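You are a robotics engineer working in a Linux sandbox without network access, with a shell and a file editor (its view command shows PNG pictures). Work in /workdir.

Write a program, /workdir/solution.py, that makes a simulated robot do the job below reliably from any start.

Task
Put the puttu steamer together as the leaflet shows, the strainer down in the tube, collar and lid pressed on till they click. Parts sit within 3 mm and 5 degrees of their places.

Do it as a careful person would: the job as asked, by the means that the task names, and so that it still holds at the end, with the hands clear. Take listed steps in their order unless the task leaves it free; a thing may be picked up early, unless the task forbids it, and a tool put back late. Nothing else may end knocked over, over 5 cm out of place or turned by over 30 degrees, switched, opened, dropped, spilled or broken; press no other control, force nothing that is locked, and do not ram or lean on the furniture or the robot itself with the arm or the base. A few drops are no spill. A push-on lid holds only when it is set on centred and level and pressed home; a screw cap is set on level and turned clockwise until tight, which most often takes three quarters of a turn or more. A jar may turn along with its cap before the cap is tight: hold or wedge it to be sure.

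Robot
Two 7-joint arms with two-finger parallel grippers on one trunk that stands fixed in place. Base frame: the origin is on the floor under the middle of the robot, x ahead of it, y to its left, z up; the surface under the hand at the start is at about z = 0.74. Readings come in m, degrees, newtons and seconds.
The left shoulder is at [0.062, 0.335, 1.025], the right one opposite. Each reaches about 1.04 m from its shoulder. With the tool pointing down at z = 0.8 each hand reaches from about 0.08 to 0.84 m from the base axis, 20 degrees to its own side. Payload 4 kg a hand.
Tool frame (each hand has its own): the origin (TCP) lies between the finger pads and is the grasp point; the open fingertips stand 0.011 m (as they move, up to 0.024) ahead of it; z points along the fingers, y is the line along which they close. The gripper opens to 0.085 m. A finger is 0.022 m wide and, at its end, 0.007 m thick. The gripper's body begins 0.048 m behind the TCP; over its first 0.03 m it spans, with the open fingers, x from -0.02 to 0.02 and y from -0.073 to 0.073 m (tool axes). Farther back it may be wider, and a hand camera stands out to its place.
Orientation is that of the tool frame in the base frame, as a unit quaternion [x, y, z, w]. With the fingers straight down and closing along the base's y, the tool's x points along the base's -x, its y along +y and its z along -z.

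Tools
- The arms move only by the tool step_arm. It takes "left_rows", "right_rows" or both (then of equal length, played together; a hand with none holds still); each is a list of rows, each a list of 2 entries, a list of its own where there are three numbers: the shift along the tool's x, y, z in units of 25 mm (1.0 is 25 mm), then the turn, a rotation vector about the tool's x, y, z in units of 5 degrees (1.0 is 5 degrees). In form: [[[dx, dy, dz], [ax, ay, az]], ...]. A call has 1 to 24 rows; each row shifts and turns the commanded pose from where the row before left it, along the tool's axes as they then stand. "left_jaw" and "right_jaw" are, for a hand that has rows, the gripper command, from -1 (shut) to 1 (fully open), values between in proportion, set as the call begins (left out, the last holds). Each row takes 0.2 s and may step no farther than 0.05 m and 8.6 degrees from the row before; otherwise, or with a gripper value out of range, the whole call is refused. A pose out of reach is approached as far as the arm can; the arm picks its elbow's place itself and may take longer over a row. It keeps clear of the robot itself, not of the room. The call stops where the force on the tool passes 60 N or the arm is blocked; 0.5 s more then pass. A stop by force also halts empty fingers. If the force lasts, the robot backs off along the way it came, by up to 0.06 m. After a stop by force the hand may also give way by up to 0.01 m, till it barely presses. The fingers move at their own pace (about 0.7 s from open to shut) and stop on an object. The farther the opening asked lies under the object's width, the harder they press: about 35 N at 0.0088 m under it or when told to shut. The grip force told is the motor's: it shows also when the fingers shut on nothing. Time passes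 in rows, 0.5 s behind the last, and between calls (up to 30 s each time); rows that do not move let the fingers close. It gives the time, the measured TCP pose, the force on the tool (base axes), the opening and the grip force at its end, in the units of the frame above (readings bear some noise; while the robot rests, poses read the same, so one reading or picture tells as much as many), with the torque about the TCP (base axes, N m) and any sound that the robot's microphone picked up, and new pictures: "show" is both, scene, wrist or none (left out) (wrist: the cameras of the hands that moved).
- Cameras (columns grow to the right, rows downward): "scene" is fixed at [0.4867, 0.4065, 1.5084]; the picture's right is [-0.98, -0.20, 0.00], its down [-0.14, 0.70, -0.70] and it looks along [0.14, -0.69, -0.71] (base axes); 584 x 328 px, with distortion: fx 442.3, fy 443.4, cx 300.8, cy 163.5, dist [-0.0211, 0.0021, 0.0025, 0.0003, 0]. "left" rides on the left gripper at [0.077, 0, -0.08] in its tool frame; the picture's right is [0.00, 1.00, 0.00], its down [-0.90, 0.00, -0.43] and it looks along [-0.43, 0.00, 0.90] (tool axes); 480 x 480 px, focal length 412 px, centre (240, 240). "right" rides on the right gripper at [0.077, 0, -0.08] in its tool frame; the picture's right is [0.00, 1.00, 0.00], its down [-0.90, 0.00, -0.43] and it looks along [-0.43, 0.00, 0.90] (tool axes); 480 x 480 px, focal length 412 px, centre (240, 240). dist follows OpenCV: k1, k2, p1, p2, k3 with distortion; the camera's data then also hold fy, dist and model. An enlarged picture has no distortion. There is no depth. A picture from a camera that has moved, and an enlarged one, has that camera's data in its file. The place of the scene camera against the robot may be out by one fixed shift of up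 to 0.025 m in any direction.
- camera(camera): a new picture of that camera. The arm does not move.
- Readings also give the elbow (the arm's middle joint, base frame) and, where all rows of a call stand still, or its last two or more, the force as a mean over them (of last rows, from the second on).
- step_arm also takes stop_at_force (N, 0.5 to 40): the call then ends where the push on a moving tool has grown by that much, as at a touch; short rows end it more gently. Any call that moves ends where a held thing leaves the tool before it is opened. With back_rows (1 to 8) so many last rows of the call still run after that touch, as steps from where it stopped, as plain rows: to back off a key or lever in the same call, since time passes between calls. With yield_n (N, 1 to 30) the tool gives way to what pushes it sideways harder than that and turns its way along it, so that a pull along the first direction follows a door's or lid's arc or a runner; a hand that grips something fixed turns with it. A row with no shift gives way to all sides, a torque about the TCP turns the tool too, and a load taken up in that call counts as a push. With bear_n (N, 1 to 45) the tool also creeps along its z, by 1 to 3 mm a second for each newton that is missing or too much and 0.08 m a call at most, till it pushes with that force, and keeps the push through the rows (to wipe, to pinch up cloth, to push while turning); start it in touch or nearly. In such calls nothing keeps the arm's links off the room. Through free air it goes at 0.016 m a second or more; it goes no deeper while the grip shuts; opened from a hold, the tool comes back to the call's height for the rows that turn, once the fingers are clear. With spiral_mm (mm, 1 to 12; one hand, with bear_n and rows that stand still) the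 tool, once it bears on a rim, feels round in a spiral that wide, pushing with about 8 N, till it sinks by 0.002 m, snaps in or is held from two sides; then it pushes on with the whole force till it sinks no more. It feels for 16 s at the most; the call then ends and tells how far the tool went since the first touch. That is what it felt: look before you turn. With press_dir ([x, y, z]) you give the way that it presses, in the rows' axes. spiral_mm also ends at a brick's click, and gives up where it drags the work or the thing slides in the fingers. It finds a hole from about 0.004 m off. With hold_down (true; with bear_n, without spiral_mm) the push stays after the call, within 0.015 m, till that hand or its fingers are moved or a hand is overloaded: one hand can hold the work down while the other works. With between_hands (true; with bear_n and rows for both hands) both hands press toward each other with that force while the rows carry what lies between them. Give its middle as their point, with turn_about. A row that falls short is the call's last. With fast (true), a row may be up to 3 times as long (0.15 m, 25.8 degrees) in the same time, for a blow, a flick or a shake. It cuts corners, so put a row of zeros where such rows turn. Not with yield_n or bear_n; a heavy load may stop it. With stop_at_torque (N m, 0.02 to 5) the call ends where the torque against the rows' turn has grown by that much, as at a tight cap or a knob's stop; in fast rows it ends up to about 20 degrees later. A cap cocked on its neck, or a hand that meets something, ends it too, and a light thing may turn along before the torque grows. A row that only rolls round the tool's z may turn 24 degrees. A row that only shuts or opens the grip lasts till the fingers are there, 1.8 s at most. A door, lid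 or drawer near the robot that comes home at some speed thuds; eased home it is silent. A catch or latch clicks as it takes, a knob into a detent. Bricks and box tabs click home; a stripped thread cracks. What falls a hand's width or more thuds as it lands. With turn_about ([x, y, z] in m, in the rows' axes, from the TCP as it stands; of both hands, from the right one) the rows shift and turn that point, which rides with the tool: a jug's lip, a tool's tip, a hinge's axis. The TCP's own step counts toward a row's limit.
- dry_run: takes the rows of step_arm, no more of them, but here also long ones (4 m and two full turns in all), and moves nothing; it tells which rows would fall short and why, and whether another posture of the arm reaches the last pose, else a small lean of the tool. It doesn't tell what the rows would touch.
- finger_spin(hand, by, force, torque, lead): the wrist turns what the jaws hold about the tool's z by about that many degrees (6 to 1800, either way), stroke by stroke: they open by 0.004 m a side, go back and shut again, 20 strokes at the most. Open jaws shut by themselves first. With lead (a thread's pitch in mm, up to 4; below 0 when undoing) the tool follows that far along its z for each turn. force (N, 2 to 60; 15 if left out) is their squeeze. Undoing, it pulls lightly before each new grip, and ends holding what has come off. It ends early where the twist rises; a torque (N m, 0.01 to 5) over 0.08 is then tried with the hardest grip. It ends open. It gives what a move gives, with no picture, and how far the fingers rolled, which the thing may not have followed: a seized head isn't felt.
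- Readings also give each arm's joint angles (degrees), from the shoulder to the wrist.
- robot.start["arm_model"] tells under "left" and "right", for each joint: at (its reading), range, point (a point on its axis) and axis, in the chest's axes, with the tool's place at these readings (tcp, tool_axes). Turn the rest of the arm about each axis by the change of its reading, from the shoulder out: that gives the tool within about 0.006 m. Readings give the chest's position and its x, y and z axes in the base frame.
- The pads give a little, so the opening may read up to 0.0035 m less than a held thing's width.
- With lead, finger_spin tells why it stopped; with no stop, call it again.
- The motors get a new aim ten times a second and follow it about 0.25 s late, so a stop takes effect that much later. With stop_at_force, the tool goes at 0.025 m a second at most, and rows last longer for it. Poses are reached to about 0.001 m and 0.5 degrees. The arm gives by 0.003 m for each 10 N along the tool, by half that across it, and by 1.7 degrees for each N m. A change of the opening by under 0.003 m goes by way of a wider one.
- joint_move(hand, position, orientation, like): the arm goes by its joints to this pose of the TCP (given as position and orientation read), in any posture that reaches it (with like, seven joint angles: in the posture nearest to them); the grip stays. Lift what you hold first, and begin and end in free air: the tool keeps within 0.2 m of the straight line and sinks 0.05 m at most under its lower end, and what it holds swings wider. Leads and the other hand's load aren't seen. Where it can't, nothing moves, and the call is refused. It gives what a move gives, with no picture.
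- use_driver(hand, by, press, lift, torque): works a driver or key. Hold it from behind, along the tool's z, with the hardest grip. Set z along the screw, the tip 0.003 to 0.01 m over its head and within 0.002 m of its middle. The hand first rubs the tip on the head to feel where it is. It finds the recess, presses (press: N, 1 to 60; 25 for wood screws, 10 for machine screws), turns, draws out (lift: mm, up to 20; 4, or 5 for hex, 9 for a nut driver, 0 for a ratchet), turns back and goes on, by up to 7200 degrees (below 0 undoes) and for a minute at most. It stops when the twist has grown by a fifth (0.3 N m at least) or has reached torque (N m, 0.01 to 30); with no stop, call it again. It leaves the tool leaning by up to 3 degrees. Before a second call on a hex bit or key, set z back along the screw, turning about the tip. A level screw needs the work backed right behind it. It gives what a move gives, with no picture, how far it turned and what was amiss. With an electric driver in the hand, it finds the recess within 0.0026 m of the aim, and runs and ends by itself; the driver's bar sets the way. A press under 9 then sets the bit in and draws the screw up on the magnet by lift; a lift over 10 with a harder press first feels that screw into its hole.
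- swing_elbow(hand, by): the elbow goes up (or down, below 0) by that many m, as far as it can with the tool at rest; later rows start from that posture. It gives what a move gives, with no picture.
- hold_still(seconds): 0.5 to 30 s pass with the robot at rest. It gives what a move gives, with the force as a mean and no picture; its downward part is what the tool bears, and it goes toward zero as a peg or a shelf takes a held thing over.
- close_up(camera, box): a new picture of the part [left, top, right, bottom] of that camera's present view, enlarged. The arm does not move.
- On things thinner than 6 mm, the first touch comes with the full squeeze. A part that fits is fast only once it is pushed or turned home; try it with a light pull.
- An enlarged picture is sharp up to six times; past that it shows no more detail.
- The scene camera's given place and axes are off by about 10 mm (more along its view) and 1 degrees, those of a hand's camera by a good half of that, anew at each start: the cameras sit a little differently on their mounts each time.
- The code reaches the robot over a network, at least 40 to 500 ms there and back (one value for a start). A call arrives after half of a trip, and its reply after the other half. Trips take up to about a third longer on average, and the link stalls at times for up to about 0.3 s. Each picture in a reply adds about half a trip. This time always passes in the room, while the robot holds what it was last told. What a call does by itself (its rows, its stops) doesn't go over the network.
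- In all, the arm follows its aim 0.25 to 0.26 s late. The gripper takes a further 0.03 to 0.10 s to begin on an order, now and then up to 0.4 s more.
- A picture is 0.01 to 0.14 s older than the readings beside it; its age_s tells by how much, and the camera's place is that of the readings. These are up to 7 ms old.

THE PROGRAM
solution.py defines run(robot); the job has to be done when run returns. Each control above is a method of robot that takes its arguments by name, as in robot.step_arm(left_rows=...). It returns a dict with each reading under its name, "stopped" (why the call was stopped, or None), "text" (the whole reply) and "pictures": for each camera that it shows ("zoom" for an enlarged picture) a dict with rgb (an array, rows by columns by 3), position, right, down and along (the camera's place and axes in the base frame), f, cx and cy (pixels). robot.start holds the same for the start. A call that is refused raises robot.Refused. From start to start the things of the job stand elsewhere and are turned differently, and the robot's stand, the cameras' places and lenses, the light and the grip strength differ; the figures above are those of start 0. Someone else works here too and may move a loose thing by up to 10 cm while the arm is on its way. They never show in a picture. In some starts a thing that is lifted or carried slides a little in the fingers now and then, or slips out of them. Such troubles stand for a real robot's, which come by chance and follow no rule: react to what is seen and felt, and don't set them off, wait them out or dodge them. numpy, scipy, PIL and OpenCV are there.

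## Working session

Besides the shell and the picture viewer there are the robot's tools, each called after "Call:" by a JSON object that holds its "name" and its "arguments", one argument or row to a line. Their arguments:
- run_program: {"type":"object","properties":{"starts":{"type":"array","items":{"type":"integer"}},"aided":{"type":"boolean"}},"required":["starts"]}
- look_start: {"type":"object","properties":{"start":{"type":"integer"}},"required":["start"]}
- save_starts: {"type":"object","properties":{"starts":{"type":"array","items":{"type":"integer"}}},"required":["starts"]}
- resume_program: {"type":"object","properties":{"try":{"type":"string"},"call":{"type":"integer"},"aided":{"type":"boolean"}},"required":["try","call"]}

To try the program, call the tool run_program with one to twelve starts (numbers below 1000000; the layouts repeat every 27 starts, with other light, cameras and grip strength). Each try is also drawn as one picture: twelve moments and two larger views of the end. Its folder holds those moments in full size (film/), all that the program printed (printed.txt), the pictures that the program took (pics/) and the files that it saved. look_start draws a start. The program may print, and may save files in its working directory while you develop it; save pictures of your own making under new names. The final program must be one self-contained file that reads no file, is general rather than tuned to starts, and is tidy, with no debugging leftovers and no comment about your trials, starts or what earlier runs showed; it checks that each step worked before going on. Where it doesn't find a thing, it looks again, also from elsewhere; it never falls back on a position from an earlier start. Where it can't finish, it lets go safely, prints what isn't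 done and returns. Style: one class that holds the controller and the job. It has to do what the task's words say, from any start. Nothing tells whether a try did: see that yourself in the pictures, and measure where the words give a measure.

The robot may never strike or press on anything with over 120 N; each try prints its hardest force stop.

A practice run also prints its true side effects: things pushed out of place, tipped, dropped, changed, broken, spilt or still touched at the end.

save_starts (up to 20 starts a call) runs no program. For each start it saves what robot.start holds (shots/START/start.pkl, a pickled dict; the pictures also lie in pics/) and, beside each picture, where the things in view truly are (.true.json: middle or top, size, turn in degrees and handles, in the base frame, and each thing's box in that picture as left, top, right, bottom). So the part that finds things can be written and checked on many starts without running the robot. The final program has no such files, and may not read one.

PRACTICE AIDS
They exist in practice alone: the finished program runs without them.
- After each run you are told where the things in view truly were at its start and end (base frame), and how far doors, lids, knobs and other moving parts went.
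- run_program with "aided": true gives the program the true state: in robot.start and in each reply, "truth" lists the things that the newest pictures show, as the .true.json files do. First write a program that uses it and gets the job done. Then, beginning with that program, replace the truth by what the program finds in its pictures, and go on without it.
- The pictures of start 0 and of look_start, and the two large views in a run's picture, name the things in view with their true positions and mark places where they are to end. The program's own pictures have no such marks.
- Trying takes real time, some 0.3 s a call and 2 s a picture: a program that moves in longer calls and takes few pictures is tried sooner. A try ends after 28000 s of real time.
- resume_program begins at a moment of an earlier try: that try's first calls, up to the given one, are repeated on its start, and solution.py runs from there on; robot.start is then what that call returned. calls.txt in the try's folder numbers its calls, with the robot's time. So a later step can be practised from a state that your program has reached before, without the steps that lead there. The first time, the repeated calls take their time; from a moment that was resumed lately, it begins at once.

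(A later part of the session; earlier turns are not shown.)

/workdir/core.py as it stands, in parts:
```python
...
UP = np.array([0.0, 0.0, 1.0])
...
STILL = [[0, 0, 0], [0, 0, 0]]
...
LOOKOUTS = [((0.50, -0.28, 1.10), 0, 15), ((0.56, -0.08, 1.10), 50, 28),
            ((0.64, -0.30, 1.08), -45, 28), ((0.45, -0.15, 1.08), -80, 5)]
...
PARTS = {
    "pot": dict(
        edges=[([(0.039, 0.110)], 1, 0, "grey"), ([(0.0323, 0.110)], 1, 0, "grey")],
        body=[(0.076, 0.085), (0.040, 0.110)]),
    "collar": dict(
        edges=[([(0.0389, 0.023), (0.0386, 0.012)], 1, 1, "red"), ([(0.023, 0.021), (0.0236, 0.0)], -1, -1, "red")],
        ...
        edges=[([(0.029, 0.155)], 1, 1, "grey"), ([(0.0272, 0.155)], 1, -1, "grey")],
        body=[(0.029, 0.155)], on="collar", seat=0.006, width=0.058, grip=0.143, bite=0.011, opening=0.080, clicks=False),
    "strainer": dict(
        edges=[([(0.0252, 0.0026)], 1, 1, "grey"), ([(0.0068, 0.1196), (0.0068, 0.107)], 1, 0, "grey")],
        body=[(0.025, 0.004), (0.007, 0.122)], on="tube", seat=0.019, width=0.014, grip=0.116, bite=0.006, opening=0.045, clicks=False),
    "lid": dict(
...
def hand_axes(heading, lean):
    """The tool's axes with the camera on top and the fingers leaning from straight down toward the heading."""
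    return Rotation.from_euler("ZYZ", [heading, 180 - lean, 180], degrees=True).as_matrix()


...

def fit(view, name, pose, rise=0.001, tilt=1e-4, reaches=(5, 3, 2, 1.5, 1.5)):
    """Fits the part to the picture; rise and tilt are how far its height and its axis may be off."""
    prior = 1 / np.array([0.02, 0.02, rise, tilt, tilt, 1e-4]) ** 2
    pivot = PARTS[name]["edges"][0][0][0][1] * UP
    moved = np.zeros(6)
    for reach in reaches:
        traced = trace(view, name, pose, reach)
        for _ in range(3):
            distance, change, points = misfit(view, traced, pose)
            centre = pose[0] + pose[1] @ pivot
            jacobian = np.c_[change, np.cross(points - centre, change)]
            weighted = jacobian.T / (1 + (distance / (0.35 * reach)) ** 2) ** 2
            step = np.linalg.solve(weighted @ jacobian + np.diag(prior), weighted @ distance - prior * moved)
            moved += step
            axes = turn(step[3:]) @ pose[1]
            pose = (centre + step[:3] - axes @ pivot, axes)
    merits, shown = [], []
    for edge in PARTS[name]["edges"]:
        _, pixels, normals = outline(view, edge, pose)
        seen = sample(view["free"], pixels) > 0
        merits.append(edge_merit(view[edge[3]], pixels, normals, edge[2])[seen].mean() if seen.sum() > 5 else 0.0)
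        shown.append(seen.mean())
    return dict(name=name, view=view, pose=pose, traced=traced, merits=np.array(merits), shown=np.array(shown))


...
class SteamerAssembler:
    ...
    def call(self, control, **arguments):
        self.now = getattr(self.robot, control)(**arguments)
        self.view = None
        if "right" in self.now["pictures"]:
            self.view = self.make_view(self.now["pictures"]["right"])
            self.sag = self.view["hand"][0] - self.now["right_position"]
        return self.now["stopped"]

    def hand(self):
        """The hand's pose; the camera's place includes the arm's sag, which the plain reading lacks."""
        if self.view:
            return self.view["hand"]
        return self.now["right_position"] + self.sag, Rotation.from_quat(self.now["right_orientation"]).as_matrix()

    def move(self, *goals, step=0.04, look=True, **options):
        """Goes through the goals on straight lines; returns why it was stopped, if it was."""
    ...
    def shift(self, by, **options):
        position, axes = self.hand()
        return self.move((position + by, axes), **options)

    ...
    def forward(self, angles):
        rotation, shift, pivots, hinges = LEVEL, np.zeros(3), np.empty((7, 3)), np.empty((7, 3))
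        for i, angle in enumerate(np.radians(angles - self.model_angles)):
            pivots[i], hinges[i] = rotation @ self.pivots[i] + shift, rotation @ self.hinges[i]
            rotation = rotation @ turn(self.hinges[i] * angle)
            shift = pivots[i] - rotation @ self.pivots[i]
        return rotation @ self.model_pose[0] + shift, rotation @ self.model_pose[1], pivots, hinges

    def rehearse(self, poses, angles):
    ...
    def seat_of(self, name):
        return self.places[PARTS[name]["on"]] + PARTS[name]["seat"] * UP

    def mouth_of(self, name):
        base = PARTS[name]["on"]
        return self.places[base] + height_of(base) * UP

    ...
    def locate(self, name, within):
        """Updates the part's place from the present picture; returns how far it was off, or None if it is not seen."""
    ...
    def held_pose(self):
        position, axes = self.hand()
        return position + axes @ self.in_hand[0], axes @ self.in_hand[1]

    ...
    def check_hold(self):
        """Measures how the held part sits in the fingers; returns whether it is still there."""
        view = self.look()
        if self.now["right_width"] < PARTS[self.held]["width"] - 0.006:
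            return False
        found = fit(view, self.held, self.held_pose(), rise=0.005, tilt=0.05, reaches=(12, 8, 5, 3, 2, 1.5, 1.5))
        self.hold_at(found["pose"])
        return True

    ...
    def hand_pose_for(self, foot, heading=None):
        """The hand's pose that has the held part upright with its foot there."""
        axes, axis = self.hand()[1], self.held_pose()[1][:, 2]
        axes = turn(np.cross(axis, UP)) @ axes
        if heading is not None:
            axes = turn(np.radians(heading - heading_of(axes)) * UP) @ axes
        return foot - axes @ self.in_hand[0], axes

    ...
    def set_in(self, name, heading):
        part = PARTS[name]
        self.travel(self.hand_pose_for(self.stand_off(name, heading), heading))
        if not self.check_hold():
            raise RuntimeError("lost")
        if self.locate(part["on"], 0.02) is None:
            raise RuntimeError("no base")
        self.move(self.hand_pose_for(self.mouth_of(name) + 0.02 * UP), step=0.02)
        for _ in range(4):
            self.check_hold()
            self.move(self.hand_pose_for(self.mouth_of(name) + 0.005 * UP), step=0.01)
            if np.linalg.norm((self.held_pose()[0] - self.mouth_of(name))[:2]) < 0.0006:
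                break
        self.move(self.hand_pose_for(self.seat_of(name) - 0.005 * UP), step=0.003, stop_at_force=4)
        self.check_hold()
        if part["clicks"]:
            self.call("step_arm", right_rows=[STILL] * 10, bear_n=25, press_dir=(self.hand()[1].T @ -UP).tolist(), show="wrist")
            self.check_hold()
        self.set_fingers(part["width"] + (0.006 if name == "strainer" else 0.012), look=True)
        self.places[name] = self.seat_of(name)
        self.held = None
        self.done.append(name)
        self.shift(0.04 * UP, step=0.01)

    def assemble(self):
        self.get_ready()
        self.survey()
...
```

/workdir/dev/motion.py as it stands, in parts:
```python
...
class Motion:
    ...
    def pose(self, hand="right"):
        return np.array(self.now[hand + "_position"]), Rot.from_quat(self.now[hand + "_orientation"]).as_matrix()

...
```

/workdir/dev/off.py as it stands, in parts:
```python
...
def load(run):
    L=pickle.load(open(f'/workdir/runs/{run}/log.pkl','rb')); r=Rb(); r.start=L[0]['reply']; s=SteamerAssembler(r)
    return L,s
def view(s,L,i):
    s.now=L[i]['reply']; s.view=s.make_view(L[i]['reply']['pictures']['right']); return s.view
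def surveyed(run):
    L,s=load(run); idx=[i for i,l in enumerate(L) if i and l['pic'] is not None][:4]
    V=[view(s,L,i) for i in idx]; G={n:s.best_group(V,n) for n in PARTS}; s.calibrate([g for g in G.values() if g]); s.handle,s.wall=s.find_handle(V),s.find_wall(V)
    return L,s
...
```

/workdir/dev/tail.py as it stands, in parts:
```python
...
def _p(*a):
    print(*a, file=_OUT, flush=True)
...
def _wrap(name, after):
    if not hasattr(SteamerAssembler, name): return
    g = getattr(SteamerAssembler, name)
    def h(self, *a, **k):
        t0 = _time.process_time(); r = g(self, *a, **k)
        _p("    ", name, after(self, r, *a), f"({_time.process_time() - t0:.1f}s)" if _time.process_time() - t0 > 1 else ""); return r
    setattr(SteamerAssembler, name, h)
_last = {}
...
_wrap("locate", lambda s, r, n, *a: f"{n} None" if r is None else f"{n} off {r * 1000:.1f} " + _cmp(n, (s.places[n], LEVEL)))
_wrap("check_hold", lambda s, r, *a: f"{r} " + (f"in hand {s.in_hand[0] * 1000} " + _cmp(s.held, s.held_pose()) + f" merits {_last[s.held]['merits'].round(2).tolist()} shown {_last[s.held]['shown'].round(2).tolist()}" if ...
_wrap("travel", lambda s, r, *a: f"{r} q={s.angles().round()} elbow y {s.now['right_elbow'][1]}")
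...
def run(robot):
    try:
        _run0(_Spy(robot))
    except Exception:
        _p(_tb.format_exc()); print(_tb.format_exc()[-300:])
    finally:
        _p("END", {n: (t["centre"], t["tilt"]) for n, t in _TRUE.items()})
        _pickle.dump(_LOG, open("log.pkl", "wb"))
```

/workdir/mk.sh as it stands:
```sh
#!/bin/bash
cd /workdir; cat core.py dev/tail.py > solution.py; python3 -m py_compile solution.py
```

```bash
cd /workdir; cut -c1-260 runs/007_start0/dev.txt | tail -75; ls runs/007_start0 runs/007_start0/film; cat dev/tab.py
```

```text
     check_hold True in hand [-25.6  -0.1 149.2] foot [ 626.8 -170.2  880.7] tilt 0.4 | err [-0.5  0.2  0.2] true tilt 1 (t=81.8) merits [0.8899999856948853, 0.550000011920929] shown [0.41, 0.47] 
[35] t=83.4 step_arm {'right_rows': 4} p=[ 625.7 -170.8 1018.2] F=[-0.1, -0.7, -1.3] w=57.5 
     check_hold True in hand [-25.7  -0.1 149.2] foot [ 625.8 -170.4  865.2] tilt 0.2 | err [-0.4  0.4 -0.3] true tilt 0 (t=83.4) merits [0.8799999952316284, 0.5299999713897705] shown [0.41, 0.47] 
[36] t=84.8 step_arm {'right_rows': 3} p=[ 625.6 -173.3 1020. ] F=[0.6, -0.2, -1.1] w=57.5 
     check_hold True in hand [-25.5  -0.1 149.2] foot [ 626.3 -172.9  866.8] tilt 0.3 | err [ 0.  -0.1 -0.7] true tilt 0 (t=84.8) merits [0.8899999856948853, 0.5199999809265137] shown [0.41, 0.47] 
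[37] t=86.1 step_arm {'right_rows': 3} p=[ 625.7 -172.3 1019.4] F=[0.4, 1.0, -1.3] w=57.5 
     check_hold True in hand [-25.1   0.  149.2] foot [ 625.2 -172.   866.4] tilt 0.2 | err [-0.6 -0.1 -0.1] true tilt 1 (t=86.1) merits [0.8799999952316284, 0.5299999713897705] shown [0.41, 0.48] 
[38] t=87.4 step_arm {'right_rows': 3} p=[ 625.7 -172.3 1019.4] F=[-1.2, 0.0, -1.4] w=57.5 
[39] t=90.3 step_arm {'right_rows': 12, 'stop_at_force': 4} p=[ 625.5 -172.5  997.1] F=[-0.9, 2.3, 0.1] w=57.5 STOP stopped in row 11 (right hand): the force on the tool changed by as much as was asked; the commanded pose now lies on the row's line, as far alo
     check_hold True in hand [-25.6  -0.1 149.2] foot [ 626.2 -172.7  843.8] tilt 0.2 | err [-1.1  0.4 -0.7] true tilt 0 (t=90.3) merits [0.9100000262260437, 0.44999998807907104] shown [0.41, 0.47] 
[40] t=91.8 step_arm {'right_rows': 3, 'right_jaw': 0.65} p=[ 625.5 -172.5  997.1] F=[-0.4, 0.4, 0.3] w=70.7 
[41] t=93.8 step_arm {'right_rows': 6} p=[ 625.5 -173.6 1036.1] F=[-0.1, 0.1, 0.3] w=70.7 
     plan strainer heading 0 lean 10 set 16 
[42] t=97.4 step_arm {'right_rows': 11, 'right_jaw': 0.06} p=[550.8 -21.8 947.9] F=[0.2, 0.7, 1.3] w=44.7 
     travel True q=[ 51.  37.  28.  77. -13.  62. -24.] elbow y -0.1344 
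     locate strainer off 0.4 foot [553.3 -21.  740.6] tilt 0.0 | err [0.3 1.  0.6] true tilt 0 (t=97.4) 
[43] t=99.1 step_arm {'right_rows': 4} p=[551.7 -21.  898.2] F=[-0.5, 0.9, -0.7] w=44.7 
     locate strainer off 0.6 foot [552.7 -21.1 739.9] tilt 0.0 | err [-0.3  0.9 -0.1] true tilt 0 (t=99.1) 
[44] t=100.7 step_arm {'right_rows': 3} p=[550.  -21.6 896.7] F=[-0.3, 0.1, -0.4] w=44.7 
     locate strainer off 0.1 foot [552.5 -21.2 740.1] tilt 0.0 | err [-0.5  0.8  0.1] true tilt 0 (t=100.7) 
[45] t=103.0 step_arm {'right_rows': 8, 'stop_at_force': 5} p=[548.3 -23.4 876.1] F=[-0.6, 0.7, -0.3] w=44.7 
[46] t=104.7 step_arm {'right_rows': 3, 'right_jaw': -1.0} p=[548.8 -23.9 876.5] F=[0.0, -0.4, 0.4] w=13.5 
     check_hold True in hand [-19.3  -1.5 133.3] foot [552.8 -21.  740.1] tilt 1.2 | err [-1.3  0.7  0. ] true tilt 1 (t=104.7) merits [0.9599999785423279, 0.47999998927116394] shown [1.0, 0.47] 
[47] t=106.7 step_arm {'right_rows': 6} p=[547.9 -22.  905.8] F=[0.0, 0.5, -0.2] w=13.5 
     check_hold True in hand [-19.1  -1.4 133. ] foot [552.  -19.2 769.8] tilt 1.3 | err [-1.1  0.5 -0.2] true tilt 1 (t=106.7) merits [0.9599999785423279, 0.550000011920929] shown [1.0, 0.47] 
[48] t=110.4 step_arm {'right_rows': 15} p=[ 556.1 -191.1 1165.5] F=[0.9, -0.2, -1.2] w=13.5 
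     travel True q=[ 32.  22.  28.  60. -10.  91.   8.] elbow y -0.2487 
     check_hold True in hand [-19.2  -1.4 133.3] foot [ 560.  -190.9 1029.4] tilt 0.3 | err [-1.2  0.4 -0.6] true tilt 0 (t=110.4) merits [0.9599999785423279, 0.5600000023841858] shown [1.0, 0.47] 
     locate tube off 0.8 foot [ 625.8 -172.8  843.9] tilt 0.0 | err [-0.2  0.2 -0.6] true tilt 0 (t=110.4) 
[49] t=112.4 step_arm {'right_rows': 6} p=[ 620.9 -173.5 1154.1] F=[0.4, 0.4, 0.3] w=13.5 
     check_hold True in hand [-19.4  -1.4 133.6] foot [ 623.6 -172.3 1017.6] tilt 0.3 | err [-1.2  0.4 -0.5] true tilt 0 (t=112.4) merits [0.8799999952316284, 0.5] shown [1.0, 0.47] 
[50] t=114.0 step_arm {'right_rows': 4} p=[ 622.3 -175.  1140. ] F=[-0.2, -0.1, -0.4] w=13.5 
     check_hold True in hand [-19.4  -1.4 133.4] foot [ 626.5 -174.6 1003.7] tilt 0.4 | err [-0.9 -0.4 -0.3] true tilt 0 (t=114.0) merits [0.9300000071525574, 0.49000000953674316] shown [1.0, 0.47] 
[51] t=115.3 step_arm {'right_rows': 3} p=[ 622.2 -174.1 1140.8] F=[0.0, 0.5, -0.3] w=13.5 
     check_hold True in hand [-19.4  -1.4 133.4] foot [ 624.9 -172.7 1004.3] tilt 0.4 | err [-0.7  0.  -0.7] true tilt 0 (t=115.3) merits [0.9399999976158142, 0.5099999904632568] shown [1.0, 0.47] 
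[52] t=116.7 step_arm {'right_rows': 3} p=[ 623.  -172.7 1139.7] F=[-0.8, 0.2, -0.9] w=13.5 
[53] t=122.2 step_arm {'right_rows': 24, 'stop_at_force': 4} p=[ 622.3 -174.7 1068.9] F=[-0.4, 0.8, -1.2] w=13.5 
[54] t=127.8 step_arm {'right_rows': 24, 'stop_at_force': 4} p=[ 623.3 -176.  1002. ] F=[0.2, 1.2, 1.2] w=13.5 STOP stopped in row 24 (right hand): the force on the tool changed by as much as was asked; the commanded pose now lies on the row's line, as far alo
[55] t=128.6 step_arm {'right_rows': 1} p=[ 623.3 -176.2 1002.3] F=[-0.4, 2.6, -0.3] w=13.5 
     check_hold True in hand [-18.3  -0.7 132.9] foot [ 629.  -175.4  866.9] tilt 0.9 | err [ 1.  -0.3 -0.1] true tilt 1 (t=128.6) merits [0.11999999731779099, 0.3499999940395355] shown [1.0, 0.44] 
[56] t=130.1 step_arm {'right_rows': 3, 'right_jaw': -0.53} p=[ 623.4 -176.5 1002.3] F=[0.0, 1.1, 0.1] w=19.4 
[57] t=132.2 step_arm {'right_rows': 7} p=[ 623.4 -176.4 1043.9] F=[-0.9, 0.8, -0.1] w=19.4 
     plan lid heading 60 lean 10 set 16 
[58] t=136.4 step_arm {'right_rows': 13, 'right_jaw': 0.18} p=[ 774.4 -364.3  863.6] F=[-0.3, -0.4, 0.0] w=50.8 
     travel True q=[ -4.  64.  13.  32. -21.  80.  72.] elbow y -0.3585 
     locate lid off 1.1 foot [ 776.6 -359.9  740.4] tilt 0.0 | err [-0.4  0.1  0.9] true tilt 0 (t=136.4) 
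[59] t=138.2 step_arm {'right_rows': 4} p=[ 776.3 -362.7  816.4] F=[-0.7, -0.8, -0.3] w=50.8 
     locate lid None 
     plan lid heading 60 lean 10 set 16 
[60] t=141.0 step_arm {'right_rows': 6, 'right_jaw': 0.18} p=[ 775.8 -362.1  863. ] F=[0.7, -0.3, -0.7] w=50.8 
     travel True q=[ -4.  65.  12.  31. -20.  81.  71.] elbow y -0.3595 
     locate lid off 0.2 foot [ 776.7 -360.1  740. ] tilt 0.0 | err [-0.3 -0.1  0.5] true tilt 0 (t=141.0) 
[61] t=143.0 step_arm {'right_rows': 4} p=[ 774.8 -363.5  815.4] F=[-0.6, 0.1, 0.0] w=50.8 
     locate lid None 
     plan lid heading 60 lean 10 set 16 
[62] t=145.5 step_arm {'right_rows': 6, 'right_jaw': 0.18} p=[ 774.8 -364.   864.1] F=[0.2, 0.7, 0.4] w=50.8 
     travel True q=[ -4.  64.  11.  32. -19.  80.  71.] elbow y -0.3622 
     locate lid off 1.3 foot [ 775.9 -361.2  740.5] tilt 0.0 | err [-1.1 -1.2  1. ] true tilt 0 (t=145.5) 
[63] t=147.5 step_arm {'right_rows': 4} p=[ 775.1 -363.1  816.1] F=[-0.3, -0.7, 0.0] w=50.8 
     locate lid off 59.4 foot [ 761.6 -303.5  739.9] tilt 0.0 | err [-2.4 -0.5  0.4] true tilt 0 (t=147.5) 
     plan lid none 
Traceback (most recent call last):
  File "solution.py", line 714, in run
    _run0(_Spy(robot))
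    ~~~~~^^^^^^^^^^^^^
  File "solution.py", line 660, in run
    SteamerAssembler(robot).assemble()
    ~~~~~~~~~~~~~~~~~~~~~~~~~~~~~~~~^^
  File "solution.py", line 653, in assemble
    heading = self.take(name)
  File "solution.py", line 598, in take
    raise RuntimeError(f"there is no safe way to take the {name}")
RuntimeError: there is no safe way to take the lid

END {'pot': ([0.662, -0.197, 0.795], 0), 'tube': ([0.626, -0.173, 0.922], 0), 'strainer': ([0.627, -0.174, 0.927], 0), 'collar': ([0.626, -0.173, 0.85], 0), 'lid': ([0.764, -0.303, 0.759], 0)}
runs/007_start0:
calls.txt
dev.txt
film
film.png
log.pkl
pics
printed.txt
solution.py

runs/007_start0/film:
00_0s.png
01_13s.png
02_29s.png
03_44s.png
04_57s.png
05_73s.png
06_80s.png
07_92s.png
08_103s.png
09_117s.png
10_136s.png
11_148s.png
import pickle, json, numpy as np
for i in range(27):
    s=pickle.load(open(f'shots/{i}/start.pkl','rb'))
    th={}
    for c in ['scene','left','right']:
        for t in json.load(open(f'shots/{i}/pics/000_{c}.true.json'))['things']: th[t['name']]=t
    o=f"{i:2d} "
    for k in ['steamer pot','tube','strainer','collar','lid','ball stem']:
        t=[t for n,t in th.items() if n.endswith(k)]
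        o+= f"{k[-4:]} {t[0]['centre'][0]:.3f},{t[0]['centre'][1]:.3f} " if t else f"{k[-4:]}      -       "
        if k=='steamer pot' and t: o+=f"{t[0]['yaw']:.0f} "
    print(o, 'L',np.round(s['left_position'],2),'R',np.round(s['right_position'],2), set((tuple(t['size'])+(t['tilt'],)) for n,t in th.items() if 'tube' in n))
```

```bash
cd /workdir; sed -n 365,392p core.py; python3 dev/tab.py | cut -c1-150
```

```text
        ahead = turn(-np.radians(heading_of(goal[1])) * UP) @ goal[1]
        for z in lowest + np.arange(0, 0.25, 0.03):
            def via(share):
                return np.r_[(start[0] + (goal[0] - start[0]) * share)[:2], z], turn(spin * share) @ start[1]
            middle = (np.r_[MIDDLE[:2], z], ahead)
            for waypoints in ([via(0), via(1)], [via(0.4), via(1)], [via(0), via(0.6)], [via(0.4), via(0.6)],
                              [via(0), middle, via(1)], [middle, via(1)], [middle]):
                if self.clearance(straight_path(start, waypoints + [goal], 0.015), opening, things, load).min() < needed:
                    continue
                end, spare, gap = self.rehearse(straight_path(start, waypoints + [goal], 0.05), angles)
                if spare > 3 and gap > 0.01:
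                    return waypoints + [goal], end, spare
        return None, angles, -np.inf

    def angles(self):
        return np.array(self.now["right_joint angles"])

    def travel(self, goal, **options):
        """Goes to the goal round all obstacles; returns whether it got there."""
        load = (self.held, self.in_hand[0]) if self.held else None
        opening = max(self.now["right_width"], (options.get("right_jaw", -1) + 1) / 2 * FULL_OPENING)
        waypoints = self.route(self.hand(), goal, self.angles(), opening, load)[0]
        if waypoints is None:
            self.call("swing_elbow", hand="right", by=0.15)
            waypoints = self.route(self.hand(), goal, self.angles(), opening, load)[0]
        return waypoints is not None and not self.move(*waypoints, **options)

    def grasp_pose(self, name, foot, axes):
 0  pot 0.662,-0.197 -96 tube 0.701,-0.034 iner 0.553,-0.022 llar 0.609,-0.411 lid 0.777,-0.360 stem 0.624,0.068  L [0.45 0.09 1.09] R [ 0.5  -0.35  1
 1  pot 0.622,-0.192 -91 tube 0.441,-0.133 iner 0.551,-0.018 llar 0.732,-0.413 lid 0.561,-0.349 stem 0.574,0.068  L [0.54 0.01 1.08] R [ 0.31 -0.34  1
 2  pot 0.635,-0.259 -89 tube 0.623,-0.058 iner 0.528,-0.081 llar 0.484,-0.434 lid 0.704,-0.414 stem 0.624,0.018  L [0.54 0.06 1.11] R [ 0.32 -0.33  1
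 3  pot 0.683,-0.287 -87 tube 0.763,-0.127 iner 0.500,-0.179 llar 0.458,-0.392 lid 0.612,-0.443 stem 0.624,-0.032  L [ 0.38 -0.01  1.05] R [ 0.46 -0.4
 4  pot 0.681,-0.191 -94 tube 0.758,-0.038 iner 0.671,-0.020 llar 0.477,-0.289 lid 0.723,-0.370 stem 0.674,0.068  L [0.45 0.08 1.1 ] R [ 0.44 -0.32  1
 5  pot 0.639,-0.168 -92 tube 0.748,-0.022 iner 0.421,-0.067 llar 0.395,-0.331 lid 0.661,-0.373 stem 0.574,0.068  L [0.38 0.01 1.03] R [ 0.44 -0.41  1
 6  pot 0.635,-0.254 -90 tube 0.407,-0.350 iner 0.711,-0.115 llar 0.533,-0.443 lid 0.688,-0.440 stem 0.574,0.018  L [ 0.37 -0.04  1.05] R [ 0.27 -0.37
 7  pot 0.680,-0.244 -100 tube 0.717,-0.072 iner 0.474,-0.123 llar 0.444,-0.319 lid 0.663,-0.461 stem 0.624,0.018  L [0.38 0.01 1.13] R [ 0.46 -0.42  
 8  pot 0.656,-0.316 -88 tube 0.681,-0.135 iner 0.588,-0.118 llar 0.491,-0.110 lid 0.806,-0.479 stem 0.624,-0.032  L [0.37 0.03 1.03] R [ 0.42 -0.46  
 9  pot 0.639,-0.202 -89 tube 0.611,-0.043 iner 0.466,-0.096 llar 0.343,-0.263 lid 0.573,-0.375 stem 0.574,0.068  L [0.54 0.04 1.09] R [ 0.43 -0.33  1
10  pot 0.625,-0.197 -92 tube 0.660,-0.037 iner 0.335,-0.125 llar 0.516,-0.393 lid 0.432,-0.259 stem 0.574,0.068  L [0.54 0.02 1.07] R [ 0.48 -0.41  1
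11  pot 0.598,-0.194 -86 tube 0.407,-0.004 iner 0.584,-0.025 llar 0.400,-0.370 lid 0.623,-0.377 stem 0.574,0.068  L [0.38 0.02 1.13] R [ 0.49 -0.4   1
12  pot 0.624,-0.200 -86 tube 0.691,-0.055 iner 0.561,-0.026 llar 0.369,-0.268 lid 0.400,-0.125 stem 0.574,0.068  L [0.45 0.08 1.11] R [ 0.5  -0.34  1
13  pot 0.592,-0.164 -180 tube 0.407,-0.080 iner 0.529,0.004 llar 0.406,-0.307 lid 0.621,-0.348 stem 0.574,0.068  L [0.38 0.01 1.12] R [ 0.45 -0.42  1
14  pot 0.719,-0.187 -94 tube 0.729,-0.016 iner 0.585,-0.007 llar 0.462,-0.187 lid 0.607,-0.416 stem 0.674,0.068  L [0.54 0.05 1.07] R [ 0.47 -0.42  1
15  pot 0.602,-0.181 -90 tube 0.631,-0.024 iner 0.398,-0.036 llar 0.669,-0.358 lid 0.440,-0.396 stem 0.574,0.068  L [0.45 0.07 1.1 ] R [ 0.49 -0.39  1
16  pot 0.608,-0.241 -90 tube 0.569,-0.092 iner 0.483,0.000 llar 0.391,-0.245 lid 0.489,-0.446 stem 0.574,0.018  L [0.54 0.05 1.07] R [ 0.48 -0.4   1.
17  pot 0.608,-0.191 -90 tube 0.618,-0.035 iner 0.395,-0.098 llar 0.491,-0.347 lid 0.613,-0.359 stem 0.574,0.068  L [0.38 0.01 1.12] R [ 0.32 -0.33  1
18  pot 0.469,-0.129 83 tube 0.706,-0.162 iner 0.497,-0.412 llar 0.482,-0.299 lid 0.687,-0.267 stem 0.574,0.068  L [ 0.54 -0.01  1.08] R [ 0.41 -0.41 
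19  pot 0.636,-0.265 -95 tube 0.655,-0.095 iner 0.508,-0.116 llar 0.426,-0.427 lid 0.558,-0.433 stem 0.574,0.018  L [0.54 0.03 1.07] R [ 0.43 -0.45  1
20  pot 0.713,-0.190 -88 tube 0.671,-0.007 iner 0.513,-0.196 llar 0.586,-0.375 lid 0.703,-0.407 stem 0.674,0.068  L [0.54 0.05 1.08] R [ 0.5  -0.37  1
21  pot 0.634,-0.219 -90 tube 0.427,-0.111 iner 0.478,-0.022 llar 0.449,-0.349 lid 0.637,-0.035 stem      -        L [0.48 0.55 1.03] R [ 0.44 -0.4   
22  pot 0.733,-0.225 -93 tube 0.582,-0.025 iner 0.516,-0.187 llar 0.507,-0.335 lid 0.814,-0.039 stem 0.674,0.068  L [0.45 0.08 1.04] R [ 0.4  -0.36  1
23  pot 0.596,-0.182 -91 tube 0.714,-0.018 iner 0.579,-0.030 llar 0.513,-0.390 lid 0.626,-0.419 stem 0.574,0.068  L [0.46 0.07 1.09] R [ 0.33 -0.32  1
24  pot 0.628,-0.161 -90 tube 0.667,-0.015 iner 0.377,-0.077 llar 0.425,-0.345 lid 0.584,-0.391 stem 0.574,0.068  L [ 0.38 -0.    1.03] R [ 0.46 -0.42
25  pot 0.641,-0.180 -90 tube 0.607,-0.025 iner 0.400,0.010 llar 0.526,-0.353 lid 0.687,-0.378 stem 0.574,0.068  L [0.38 0.01 1.03] R [ 0.51 -0.37  1.
26  pot 0.617,-0.226 -94 tube 0.610,-0.064 iner 0.425,-0.060 llar 0.412,-0.274 lid 0.640,-0.402 stem 0.574,0.068  L [ 0.54 -0.02  1.06] R [ 0.46 -0.42
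```

View /workdir/runs/007_start0/film.png

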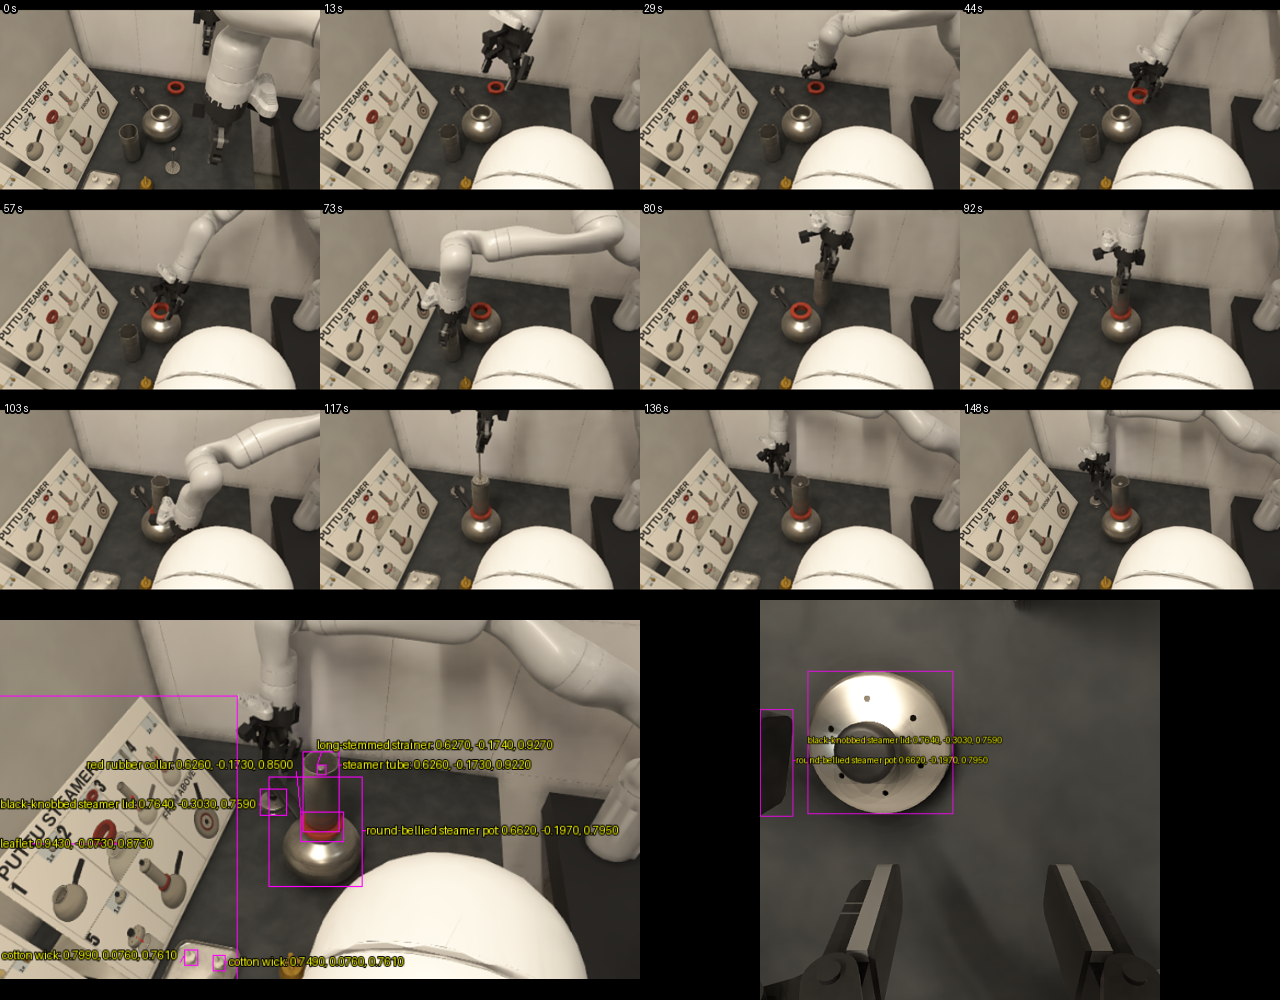

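```bash
cd /workdir; grep -E '^\[(1[6-9]|2[0-6])\]' runs/007_start0/dev.txt | cut -c1-420; cd dev; python3 -c "
from off import *
L,s=load('007_start0')
for i in range(19,26):
    if 'bear_n' in L[i]['args']: print(L[i]['reply']['text'][:2500]); print(L[i]['reply'].keys())
"
```

```text
[16] t=44.2 step_arm {'right_rows': 19} p=[ 564.9 -223.8  909. ] F=[0.6, -0.3, -0.5] w=76.3 
[17] t=46.2 step_arm {'right_rows': 6} p=[ 621.4 -177.2  896.7] F=[-0.2, 0.1, -0.2] w=76.3 
[18] t=47.8 step_arm {'right_rows': 4} p=[ 620.3 -177.1  882.8] F=[0.1, -0.5, -0.5] w=76.3 
[19] t=49.1 step_arm {'right_rows': 3} p=[ 620.6 -178.6  883.6] F=[-0.2, 0.3, -0.6] w=76.3 
[20] t=50.5 step_arm {'right_rows': 3} p=[ 620.1 -176.3  882.3] F=[-0.5, 0.6, 0.1] w=76.3 
[21] t=51.8 step_arm {'right_rows': 3} p=[ 620.4 -178.5  884. ] F=[-0.5, 0.0, -0.1] w=76.3 
[22] t=53.8 step_arm {'right_rows': 10, 'stop_at_force': 4} p=[ 620.2 -177.2  871.8] F=[0.3, -1.1, -0.5] w=76.3 STOP stopped in row 7 (right hand): the force on the tool changed by as much as was asked; the commanded pose now lies on the row's line, as far along as the tool got stopped in row 7 (right hand): the force on the tool changed by as much as was asked; the commanded pose now lies on the row's line, as far a
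[23] t=56.6 step_arm {'right_rows': 10, 'bear_n': 25, 'press_dir': [-0.44, 0.0, 0.9]} p=[ 621.6 -176.6  862.9] F=[-8.8, -2.7, 24.0] w=76.9  heard: snap
[24] t=59.0 step_arm {'right_rows': 3, 'right_jaw': 1.0} p=[ 621.3 -176.5  862.9] F=[0.5, -0.1, 0.4] w=85.1 
[25] t=61.1 step_arm {'right_rows': 7} p=[ 621.8 -178.2  886.9] F=[0.5, 1.1, 0.7] w=85.1 
[26] t=64.9 step_arm {'right_rows': 12, 'right_jaw': 0.88} p=[699.6 -34.8 973.7] F=[-0.2, -0.2, 0.5] w=80.2 
t: 56.6
left_position: [0.4787, 0.3608, 1.0793]
left_orientation: [0.0, 1.0, 0.0, 0.0]
left_force: [0.2, 0.2, -1.0]
left_mean force: [0.02, -0.13, 0.02]
left_moment: [-0.01, 0.0, 0.0]
left_width: 0.0852
left_finger_force: 0.0
left_joint angles: [-27.0, 17.8, -31.7, 82.0, 9.3, 82.8, 175.4]
left_elbow: [0.1679, 0.3914, 1.4275]
right_position: [0.6216, -0.1766, 0.8629]
right_orientation: [0.91, 0.341, 0.219, -0.082]
right_force: [-8.8, -2.7, 24.0]
right_mean force: [-5.9, -2.45, 18.07]
right_moment: [-0.04, 0.05, -0.06]
right_width: 0.0769
right_finger_force: 35.1
right_joint angles: [-0.3, 36.4, -11.5, 100.9, -21.4, 21.8, 51.8]
right_elbow: [0.308, -0.335, 1.3636]
right joints allow a turn about the tool's z of: [270.0, -200.0]
chest position: [-0.0005, 0.0002, 1.0249]
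chest axes: [[1.0, 0.0, 0.0007], [0.0, 1.0, -0.0001], [-0.0007, 0.0001, 1.0]]
heard: snap
dict_keys(['stopped', 'text', 't', 'left_position', 'left_orientation', 'left_force', 'left_mean force', 'left_moment', 'left_width', 'left_finger_force', 'left_joint angles', 'left_elbow', 'right_position', 'right_orientation', 'right_force', 'right_mean force', 'right_moment', 'right_width', 'right_finger_force', 'right_joint angles', 'right_elbow', "right joints allow a turn about the tool's z of", 'chest position', 'chest axes', 'heard', 'truth', 'pictures'])
```

```bash
cd /workdir; python3 - <<'EOF'
import re
s=open('core.py').read()
s=s.replace('seat=0.006,','seat=0.0065,').replace('seat=0.019,','seat=0.0215,')
s=s.replace('''def fit(view, name, pose, rise=0.001, tilt=1e-4, reaches=(5, 3, 2, 1.5, 1.5)):
    """Fits the part to the picture; rise and tilt are how far its height and its axis may be off."""
    prior = 1 / np.array([0.02, 0.02, rise, tilt, tilt, 1e-4]) ** 2
    pivot = PARTS[name]["edges"][0][0][0][1] * UP
    moved = np.zeros(6)
    for reach in reaches:
''','''def fit(view, name, pose, off=0.004, rise=0.001, tilt=1e-4):
    """Fits the part to the picture; off, rise and tilt are how far its place, height and axis may be wrong."""
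    prior = 1 / np.array([0.02, 0.02, rise, tilt, tilt, 1e-4]) ** 2
    pivot = PARTS[name]["edges"][0][0][0][1] * UP
    widest = max(off * view["f"] / np.linalg.norm(pose[0] + pivot - view["place"]), 5)
    moved = np.zeros(6)
    for reach in np.round(2 * np.maximum(widest * 0.65 ** np.arange(np.log(widest) / 0.43 + 1), 1.5)) / 2:
''')
s=s.replace('''rise=0.005, tilt=0.05, reaches=(12, 8, 5, 3, 2, 1.5, 1.5))''','''rise=0.005, tilt=0.05)''')
s=s.replace('''        if part["clicks"]:
            self.call("step_arm", right_rows=[STILL] * 10, bear_n=25, press_dir=(self.hand()[1].T @ -UP).tolist(), show="wrist")
            self.check_hold()
''','''        if part["clicks"]:
            self.shift(-0.023 * UP, step=0.0011, stop_at_force=22)
            self.check_hold()
''')
s=s.replace('''self.hand_pose_for(self.seat_of(name) - 0.005 * UP), step=0.003, stop_at_force=4)''','''self.hand_pose_for(self.seat_of(name) - 0.008 * UP), step=0.003, stop_at_force=4)''')
s=s.replace('''        for _ in range(3):
            goal = self.hover_pose''','''        for _ in range(1):
            goal = self.hover_pose''')
s=s.replace('''        for _ in range(4):
            self.check_hold()
            self.move(self.hand_pose_for(self.mouth_of(name) + 0.005 * UP), step=0.01)
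            if np.linalg.norm((self.held_pose()[0] - self.mouth_of(name))[:2]) < 0.0006:''','''        for _ in range(2):
            self.check_hold()
            self.move(self.hand_pose_for(self.mouth_of(name) + 0.005 * UP), step=0.01)
            if np.linalg.norm((self.held_pose()[0] - self.mouth_of(name))[:2]) < 0.0012:''')
s=s.replace('''        self.shift(0.04 * UP, step=0.01)

    def assemble''','''        self.shift(0.04 * UP, step=0.01)
        self.locate(name, 0.02)

    def assemble''')
open('core.py','w').write(s)

t=open('dev/tail.py').read()
a=t.index('            kk = {'); b=t.index('            return r\n        return f')
t=t[:a]+'''            kk = " ".join(f"{a.replace('right_', '').replace('stop_at_force', 'saf')}={len(b) if a.endswith('rows') else np.round(b, 2).tolist() if isinstance(b, (list, float)) else b}" for a, b in k.items() if a not in ("hand", "show", "like", "orientation"))
            extra = [l[:150] for l in r["text"].split("\\n") if l and not l.startswith(("left_", "right_", "t:", "chest", "truth", "right joints allow", "left joints allow", "stops so far", "stopped"))]
            if "right_position" in r:
                st = r["stopped"] or ""
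                st = "touch" + st[14:17] if "changed by as much" in st else st[:170]
                _p(f"[{s.n}] t={r['t']} {name.replace('step_arm', '')} {kk} p={np.array(r['right_position']) * 1000} F={np.array(r['right_force'])} w={r['right_width'] * 1000:.1f}", "STOP " + st if st else "", *extra)
'''+t[b:]
t=t.replace('''f" merits {_last[s.held]['merits'].round(2).tolist()} shown {_last[s.held]['shown'].round(2).tolist()}"''','''f" m {(_last[s.held]['merits'] * 100).astype(int)} sh {(_last[s.held]['shown'] * 100).astype(int)}"''')
t=t.replace('''        _p(_tb.format_exc()); print(_tb.format_exc()[-300:])''','''        _p(_tb.format_exc()); print(_tb.format_exc()[-100:])
        try:
            s = _self[0]; s.held = None; s.shift(0.05 * UP)
            s.move((s.hand()[0] * (1, 1, 0) + 1.15 * UP, s.hand()[1]))
            for position, heading, lean in LOOKOUTS: s.move((np.array(position) + 0.03 * UP, hand_axes(heading, lean)))
        except Exception: _p(_tb.format_exc())''')
t=t.replace("#EXTRA#",'''_self = []
_wrap("get_ready", lambda s, r: _self.append(s))
#EXTRA#''')
open('dev/tail.py','w').write(t)
EOF
./mk.sh; cd dev; python3 -c "
from off import *
L,s=surveyed('007_start0')
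for i in (58,59,61,63):
    v=view(s,L,i); s.places['lid']=np.array([.7766,-.36,.74]); print(s.locate('lid',.13), s.places['lid']*1000)
"
```

```text
9.894314111921648e-05 [ 776.59 -359.9   740.38]
0.0003165736716878502 [ 776.5  -360.3   739.54]
0.0003966221922684066 [ 776.35 -360.31  739.31]
0.0582135079080261 [ 763.21 -303.35  739.69]
```

Call:
{"name": "run_program", "arguments": {
  "starts": [0,1,2,3,5,8],
  "aided": true
}}

```text
start 0: the program ran to its end; ended at 157 s after 62 calls; force stops 0; side effects: puttu lid is still touched; picture: runs/008_start0/film.png
truly, at the start (base frame, m): round-bellied steamer pot middle [0.662, -0.197, 0.795], turned -96.0 degrees; steamer tube middle [0.701, -0.034, 0.817], turned 52.0 degrees; long-stemmed strainer middle [0.553, -0.022, 0.801], turned 170.0 degrees; red rubber collar middle [0.609, -0.411, 0.752], turned 132.0 degrees; black-knobbed steamer lid middle [0.777, -0.36, 0.759], turned 12.0 degrees; brass ball stem middle [0.624, 0.068, 0.779], turned 90.0 degrees; flat brass ring middle [0.604, 0.158, 0.747], turned -90.0 degrees; tall vase stem middle [0.644, 0.248, 0.785], turned 90.0 degrees; pointed brass finial middle [0.579, 0.343, 0.772], turned 90.0 degrees
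truly, at the end (base frame, m): round-bellied steamer pot middle [0.662, -0.196, 0.795], turned -98.0 degrees; steamer tube middle [0.625, -0.173, 0.922], turned 68.0 degrees; long-stemmed strainer middle [0.625, -0.174, 0.927], turned -174.0 degrees; red rubber collar middle [0.625, -0.172, 0.85], turned -127.0 degrees; black-knobbed steamer lid middle [0.45, -0.155, 1.08], turned -129.0 degrees; pointed brass finial middle [0.579, 0.343, 0.772], turned 90.0 degrees; tall vase stem middle [0.644, 0.248, 0.785], turned 90.0 degrees; brass lamp foot middle [0.704, 0.373, 0.778], turned 90.0 degrees; flat brass ring middle [0.604, 0.158, 0.747], turned -90.0 degrees; cotton wick middle [0.749, 0.22, 0.761], turned 90.0 degrees
^
  File "solution.py", line 631, in set_in
    raise RuntimeError("no base")
RuntimeError: no base

start 1: the program ran to its end; ended at 162 s after 60 calls; force stops 0; side effects: none; picture: runs/008_start1/film.png
truly, at the start (base frame, m): round-bellied steamer pot middle [0.622, -0.192, 0.795], turned -91.0 degrees; steamer tube middle [0.441, -0.133, 0.817], turned -59.0 degrees; long-stemmed strainer middle [0.551, -0.018, 0.801], turned 158.0 degrees; red rubber collar middle [0.732, -0.413, 0.752], turned -4.0 degrees; black-knobbed steamer lid middle [0.561, -0.349, 0.759], turned 57.0 degrees; brass ball stem middle [0.574, 0.068, 0.779], turned 90.0 degrees; flat brass ring middle [0.554, 0.158, 0.747], turned -90.0 degrees; cotton wick middle [0.699, 0.076, 0.761], turned -129.0 degrees; cotton wick middle [0.699, 0.124, 0.761], turned -176.0 degrees; cotton wick middle [0.749, 0.076, 0.761], turned 59.0 degrees; tall vase stem middle [0.594, 0.248, 0.785], turned 90.0 degrees; cotton wick middle [0.699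, 0.172, 0.761], turned 137.0 degrees; cotton wick middle [0.749, 0.124, 0.761], turned 12.0 degrees; steel wick tray middle [0.724, 0.148, 0.744], turned -90.0 degrees; cotton wick middle [0.749, 0.172, 0.761], turned -35.0 degrees; cotton wick middle [0.699, 0.22, 0.761], turned 90.0 degrees
truly, at the end (base frame, m): round-bellied steamer pot middle [0.622, -0.192, 0.795], turned -91.0 degrees; steamer tube middle [0.583, -0.173, 0.922], turned -42.0 degrees; long-stemmed strainer middle [0.582, -0.172, 0.927], turned 171.0 degrees; red rubber collar middle [0.583, -0.172, 0.85], turned 82.0 degrees; black-knobbed steamer lid middle [0.583, -0.173, 1.005], turned 73.0 degrees; pointed brass finial middle [0.529, 0.343, 0.772], turned 90.0 degrees; tall vase stem middle [0.594, 0.248, 0.785], turned 90.0 degrees; brass bell collar middle [0.544, 0.503, 0.75], turned -90.0 degrees; brass lamp foot middle [0.654, 0.373, 0.778], turned 90.0 degrees; brass ball stem middle [0.574, 0.068, 0.779], turned 90.0 degrees; flat brass ring middle [0.554, 0.158, 0.747], turned -90.0 degrees; leaflet middle [0.901, -0.108, 0.873], turned -94.0 degrees; cotton wick middle [0.699, 0.22, 0.761], turned 90.0 degrees; cotton wick middle [0.699, 0.076, 0.761], turned -129.0 degrees; cotton wick middle [0.699, 0.172, 0.761], turned 137.0 degrees; cotton wick middle [0.749, 0.076, 0.761], turned 59.0 degrees

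start 2: the program ran to its end; ended at 124 s after 49 calls; force stops 0; side effects: puttu strainer is still touched; picture: runs/008_start2/film.png
truly, at the start (base frame, m): round-bellied steamer pot middle [0.635, -0.259, 0.795], turned -89.0 degrees; steamer tube middle [0.623, -0.058, 0.817], turned 82.0 degrees; long-stemmed strainer middle [0.528, -0.081, 0.801], turned 125.0 degrees; red rubber collar middle [0.484, -0.434, 0.752], turned -57.0 degrees; black-knobbed steamer lid middle [0.704, -0.414, 0.759], turned 37.0 degrees; brass ball stem middle [0.624, 0.018, 0.779], turned 90.0 degrees; flat brass ring middle [0.604, 0.108, 0.747], turned -90.0 degrees; tall vase stem middle [0.644, 0.198, 0.785], turned 90.0 degrees; cotton wick middle [0.749, 0.074, 0.761], turned -176.0 degrees; cotton wick middle [0.749, 0.026, 0.761], turned -129.0 degrees; cotton wick middle [0.749, 0.122, 0.761], turned 137.0 degrees; pointed brass finial middle [0.579, 0.293, 0.772], turned 90.0 degrees; cotton wick middle [0.749, 0.17, 0.761], turned 90.0 degrees; steel wick tray middle [0.774, 0.098, 0.744], turned -90.0 degrees; cotton wick middle [0.799, 0.074, 0.761], turned 12.0 degrees; cotton wick middle [0.799, 0.026, 0.761], turned 59.0 degrees
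truly, at the end (base frame, m): round-bellied steamer pot middle [0.635, -0.259, 0.795], turned -90.0 degrees; steamer tube middle [0.598, -0.247, 0.924], turned 92.0 degrees; long-stemmed strainer middle [0.449, -0.147, 1.042], turned 44.0 degrees; red rubber collar middle [0.596, -0.241, 0.85], turned -69.0 degrees; black-knobbed steamer lid middle [0.704, -0.414, 0.759], turned 37.0 degrees; pointed brass finial middle [0.579, 0.293, 0.772], turned 90.0 degrees; tall vase stem middle [0.644, 0.198, 0.785], turned 90.0 degrees; brass lamp foot middle [0.704, 0.323, 0.778], turned 90.0 degrees; brass ball stem middle [0.624, 0.018, 0.779], turned 90.0 degrees; flat brass ring middle [0.604, 0.108, 0.747], turned -90.0 degrees
^
  File "solution.py", line 631, in set_in
    raise RuntimeError("no base")
RuntimeError: no base

start 3: the program ran to its end; ended at 172 s after 64 calls; force stops 0; side effects: none; picture: runs/008_start3/film.png
truly, at the start (base frame, m): round-bellied steamer pot middle [0.683, -0.287, 0.795], turned -87.0 degrees; steamer tube middle [0.763, -0.127, 0.817], turned -113.0 degrees; long-stemmed strainer middle [0.5, -0.179, 0.801], turned 60.0 degrees; red rubber collar middle [0.458, -0.392, 0.752], turned -7.0 degrees; black-knobbed steamer lid middle [0.612, -0.443, 0.759], turned 174.0 degrees; brass ball stem middle [0.624, -0.032, 0.779], turned 90.0 degrees; flat brass ring middle [0.604, 0.058, 0.747], turned -90.0 degrees; tall vase stem middle [0.644, 0.148, 0.785], turned 90.0 degrees; pointed brass finial middle [0.579, 0.243, 0.772], turned 90.0 degrees
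truly, at the end (base frame, m): round-bellied steamer pot middle [0.683, -0.287, 0.795], turned -88.0 degrees; steamer tube middle [0.643, -0.269, 0.922], turned -108.0 degrees; long-stemmed strainer middle [0.644, -0.269, 0.927], turned 66.0 degrees; red rubber collar middle [0.643, -0.269, 0.85], turned -94.0 degrees; black-knobbed steamer lid middle [0.643, -0.269, 1.005], turned -180.0 degrees; pointed brass finial middle [0.579, 0.243, 0.772], turned 90.0 degrees; brass bell collar middle [0.594, 0.403, 0.75], turned -90.0 degrees; leaflet middle [0.922, -0.303, 0.873], turned -92.0 degrees; brass ball stem middle [0.624, -0.032, 0.779], turned 90.0 degrees; brass lamp foot middle [0.704, 0.273, 0.778], turned 90.0 degrees; three-cup oil dish middle [0.607, 0.558, 0.754], turned -90.0 degrees; tall vase stem middle [0.644, 0.148, 0.785], turned 90.0 degrees; cotton wick middle [0.749, -0.024, 0.761], turned -129.0 degrees; cotton wick middle [0.799, -0.024, 0.761], turned 59.0 degrees; five-cup oil dish middle [0.753, 0.468, 0.754], turned -90.0 degrees; cotton wick middle [0.749, 0.024, 0.761], turned -176.0 degrees

start 5: the program ran to its end; ended at 143 s after 53 calls; force stops 0; side effects: puttu strainer is still touched; picture: runs/008_start5/film.png
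truly, at the start (base frame, m): round-bellied steamer pot middle [0.639, -0.168, 0.795], turned -92.0 degrees; steamer tube middle [0.748, -0.022, 0.817], turned 179.0 degrees; long-stemmed strainer middle [0.421, -0.067, 0.801], turned 99.0 degrees; red rubber collar middle [0.395, -0.331, 0.752], turned 29.0 degrees; black-knobbed steamer lid middle [0.661, -0.373, 0.759], turned 160.0 degrees; brass ball stem middle [0.574, 0.068, 0.779], turned 90.0 degrees; flat brass ring middle [0.554, 0.158, 0.747], turned -90.0 degrees; tall vase stem middle [0.594, 0.248, 0.785], turned 90.0 degrees; cotton wick middle [0.699, 0.076, 0.761], turned -129.0 degrees; cotton wick middle [0.699, 0.124, 0.761], turned -176.0 degrees
truly, at the end (base frame, m): round-bellied steamer pot middle [0.639, -0.168, 0.795], turned -92.0 degrees; steamer tube middle [0.597, -0.154, 0.924], turned 179.0 degrees; long-stemmed strainer middle [0.448, -0.148, 1.041], turned 19.0 degrees; red rubber collar middle [0.601, -0.147, 0.85], turned -45.0 degrees; black-knobbed steamer lid middle [0.661, -0.373, 0.759], turned 160.0 degrees; tall vase stem middle [0.594, 0.248, 0.785], turned 90.0 degrees; brass lamp foot middle [0.654, 0.373, 0.778], turned 90.0 degrees; flat brass ring middle [0.554, 0.158, 0.747], turned -90.0 degrees; cotton wick middle [0.699, 0.22, 0.761], turned 90.0 degrees; brass ball stem middle [0.574, 0.068, 0.779], turned 90.0 degrees; cotton wick middle [0.699, 0.172, 0.761], turned 137.0 degrees
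^
  File "solution.py", line 631, in set_in
    raise RuntimeError("no base")
RuntimeError: no base

start 8: the program ran to its end; ended at 170 s after 65 calls; force stops 0; side effects: none; picture: runs/008_start8/film.png
truly, at the start (base frame, m): round-bellied steamer pot middle [0.656, -0.316, 0.795], turned -88.0 degrees; steamer tube middle [0.681, -0.135, 0.817], turned -143.0 degrees; long-stemmed strainer middle [0.588, -0.118, 0.801], turned 76.0 degrees; red rubber collar middle [0.491, -0.11, 0.752], turned 76.0 degrees; black-knobbed steamer lid middle [0.806, -0.479, 0.759], turned -74.0 degrees; flat brass ring middle [0.604, 0.058, 0.747], turned -90.0 degrees; brass ball stem middle [0.624, -0.032, 0.779], turned 90.0 degrees; tall vase stem middle [0.644, 0.148, 0.785], turned 90.0 degrees; pointed brass finial middle [0.579, 0.243, 0.772], turned 90.0 degrees
truly, at the end (base frame, m): round-bellied steamer pot middle [0.654, -0.315, 0.795], turned -88.0 degrees; steamer tube middle [0.614, -0.298, 0.922], turned -139.0 degrees; long-stemmed strainer middle [0.614, -0.298, 0.927], turned 80.0 degrees; red rubber collar middle [0.614, -0.298, 0.85], turned 92.0 degrees; black-knobbed steamer lid middle [0.614, -0.298, 1.005], turned -56.0 degrees; pointed brass finial middle [0.579, 0.243, 0.772], turned 90.0 degrees; brass lamp foot middle [0.704, 0.273, 0.778], turned 90.0 degrees; tall vase stem middle [0.644, 0.148, 0.785], turned 90.0 degrees; brass ball stem middle [0.624, -0.032, 0.779], turned 90.0 degrees; leaflet middle [0.968, -0.28, 0.873], turned -89.0 degrees; cotton wick middle [0.749, -0.024, 0.761], turned -129.0 degrees
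```

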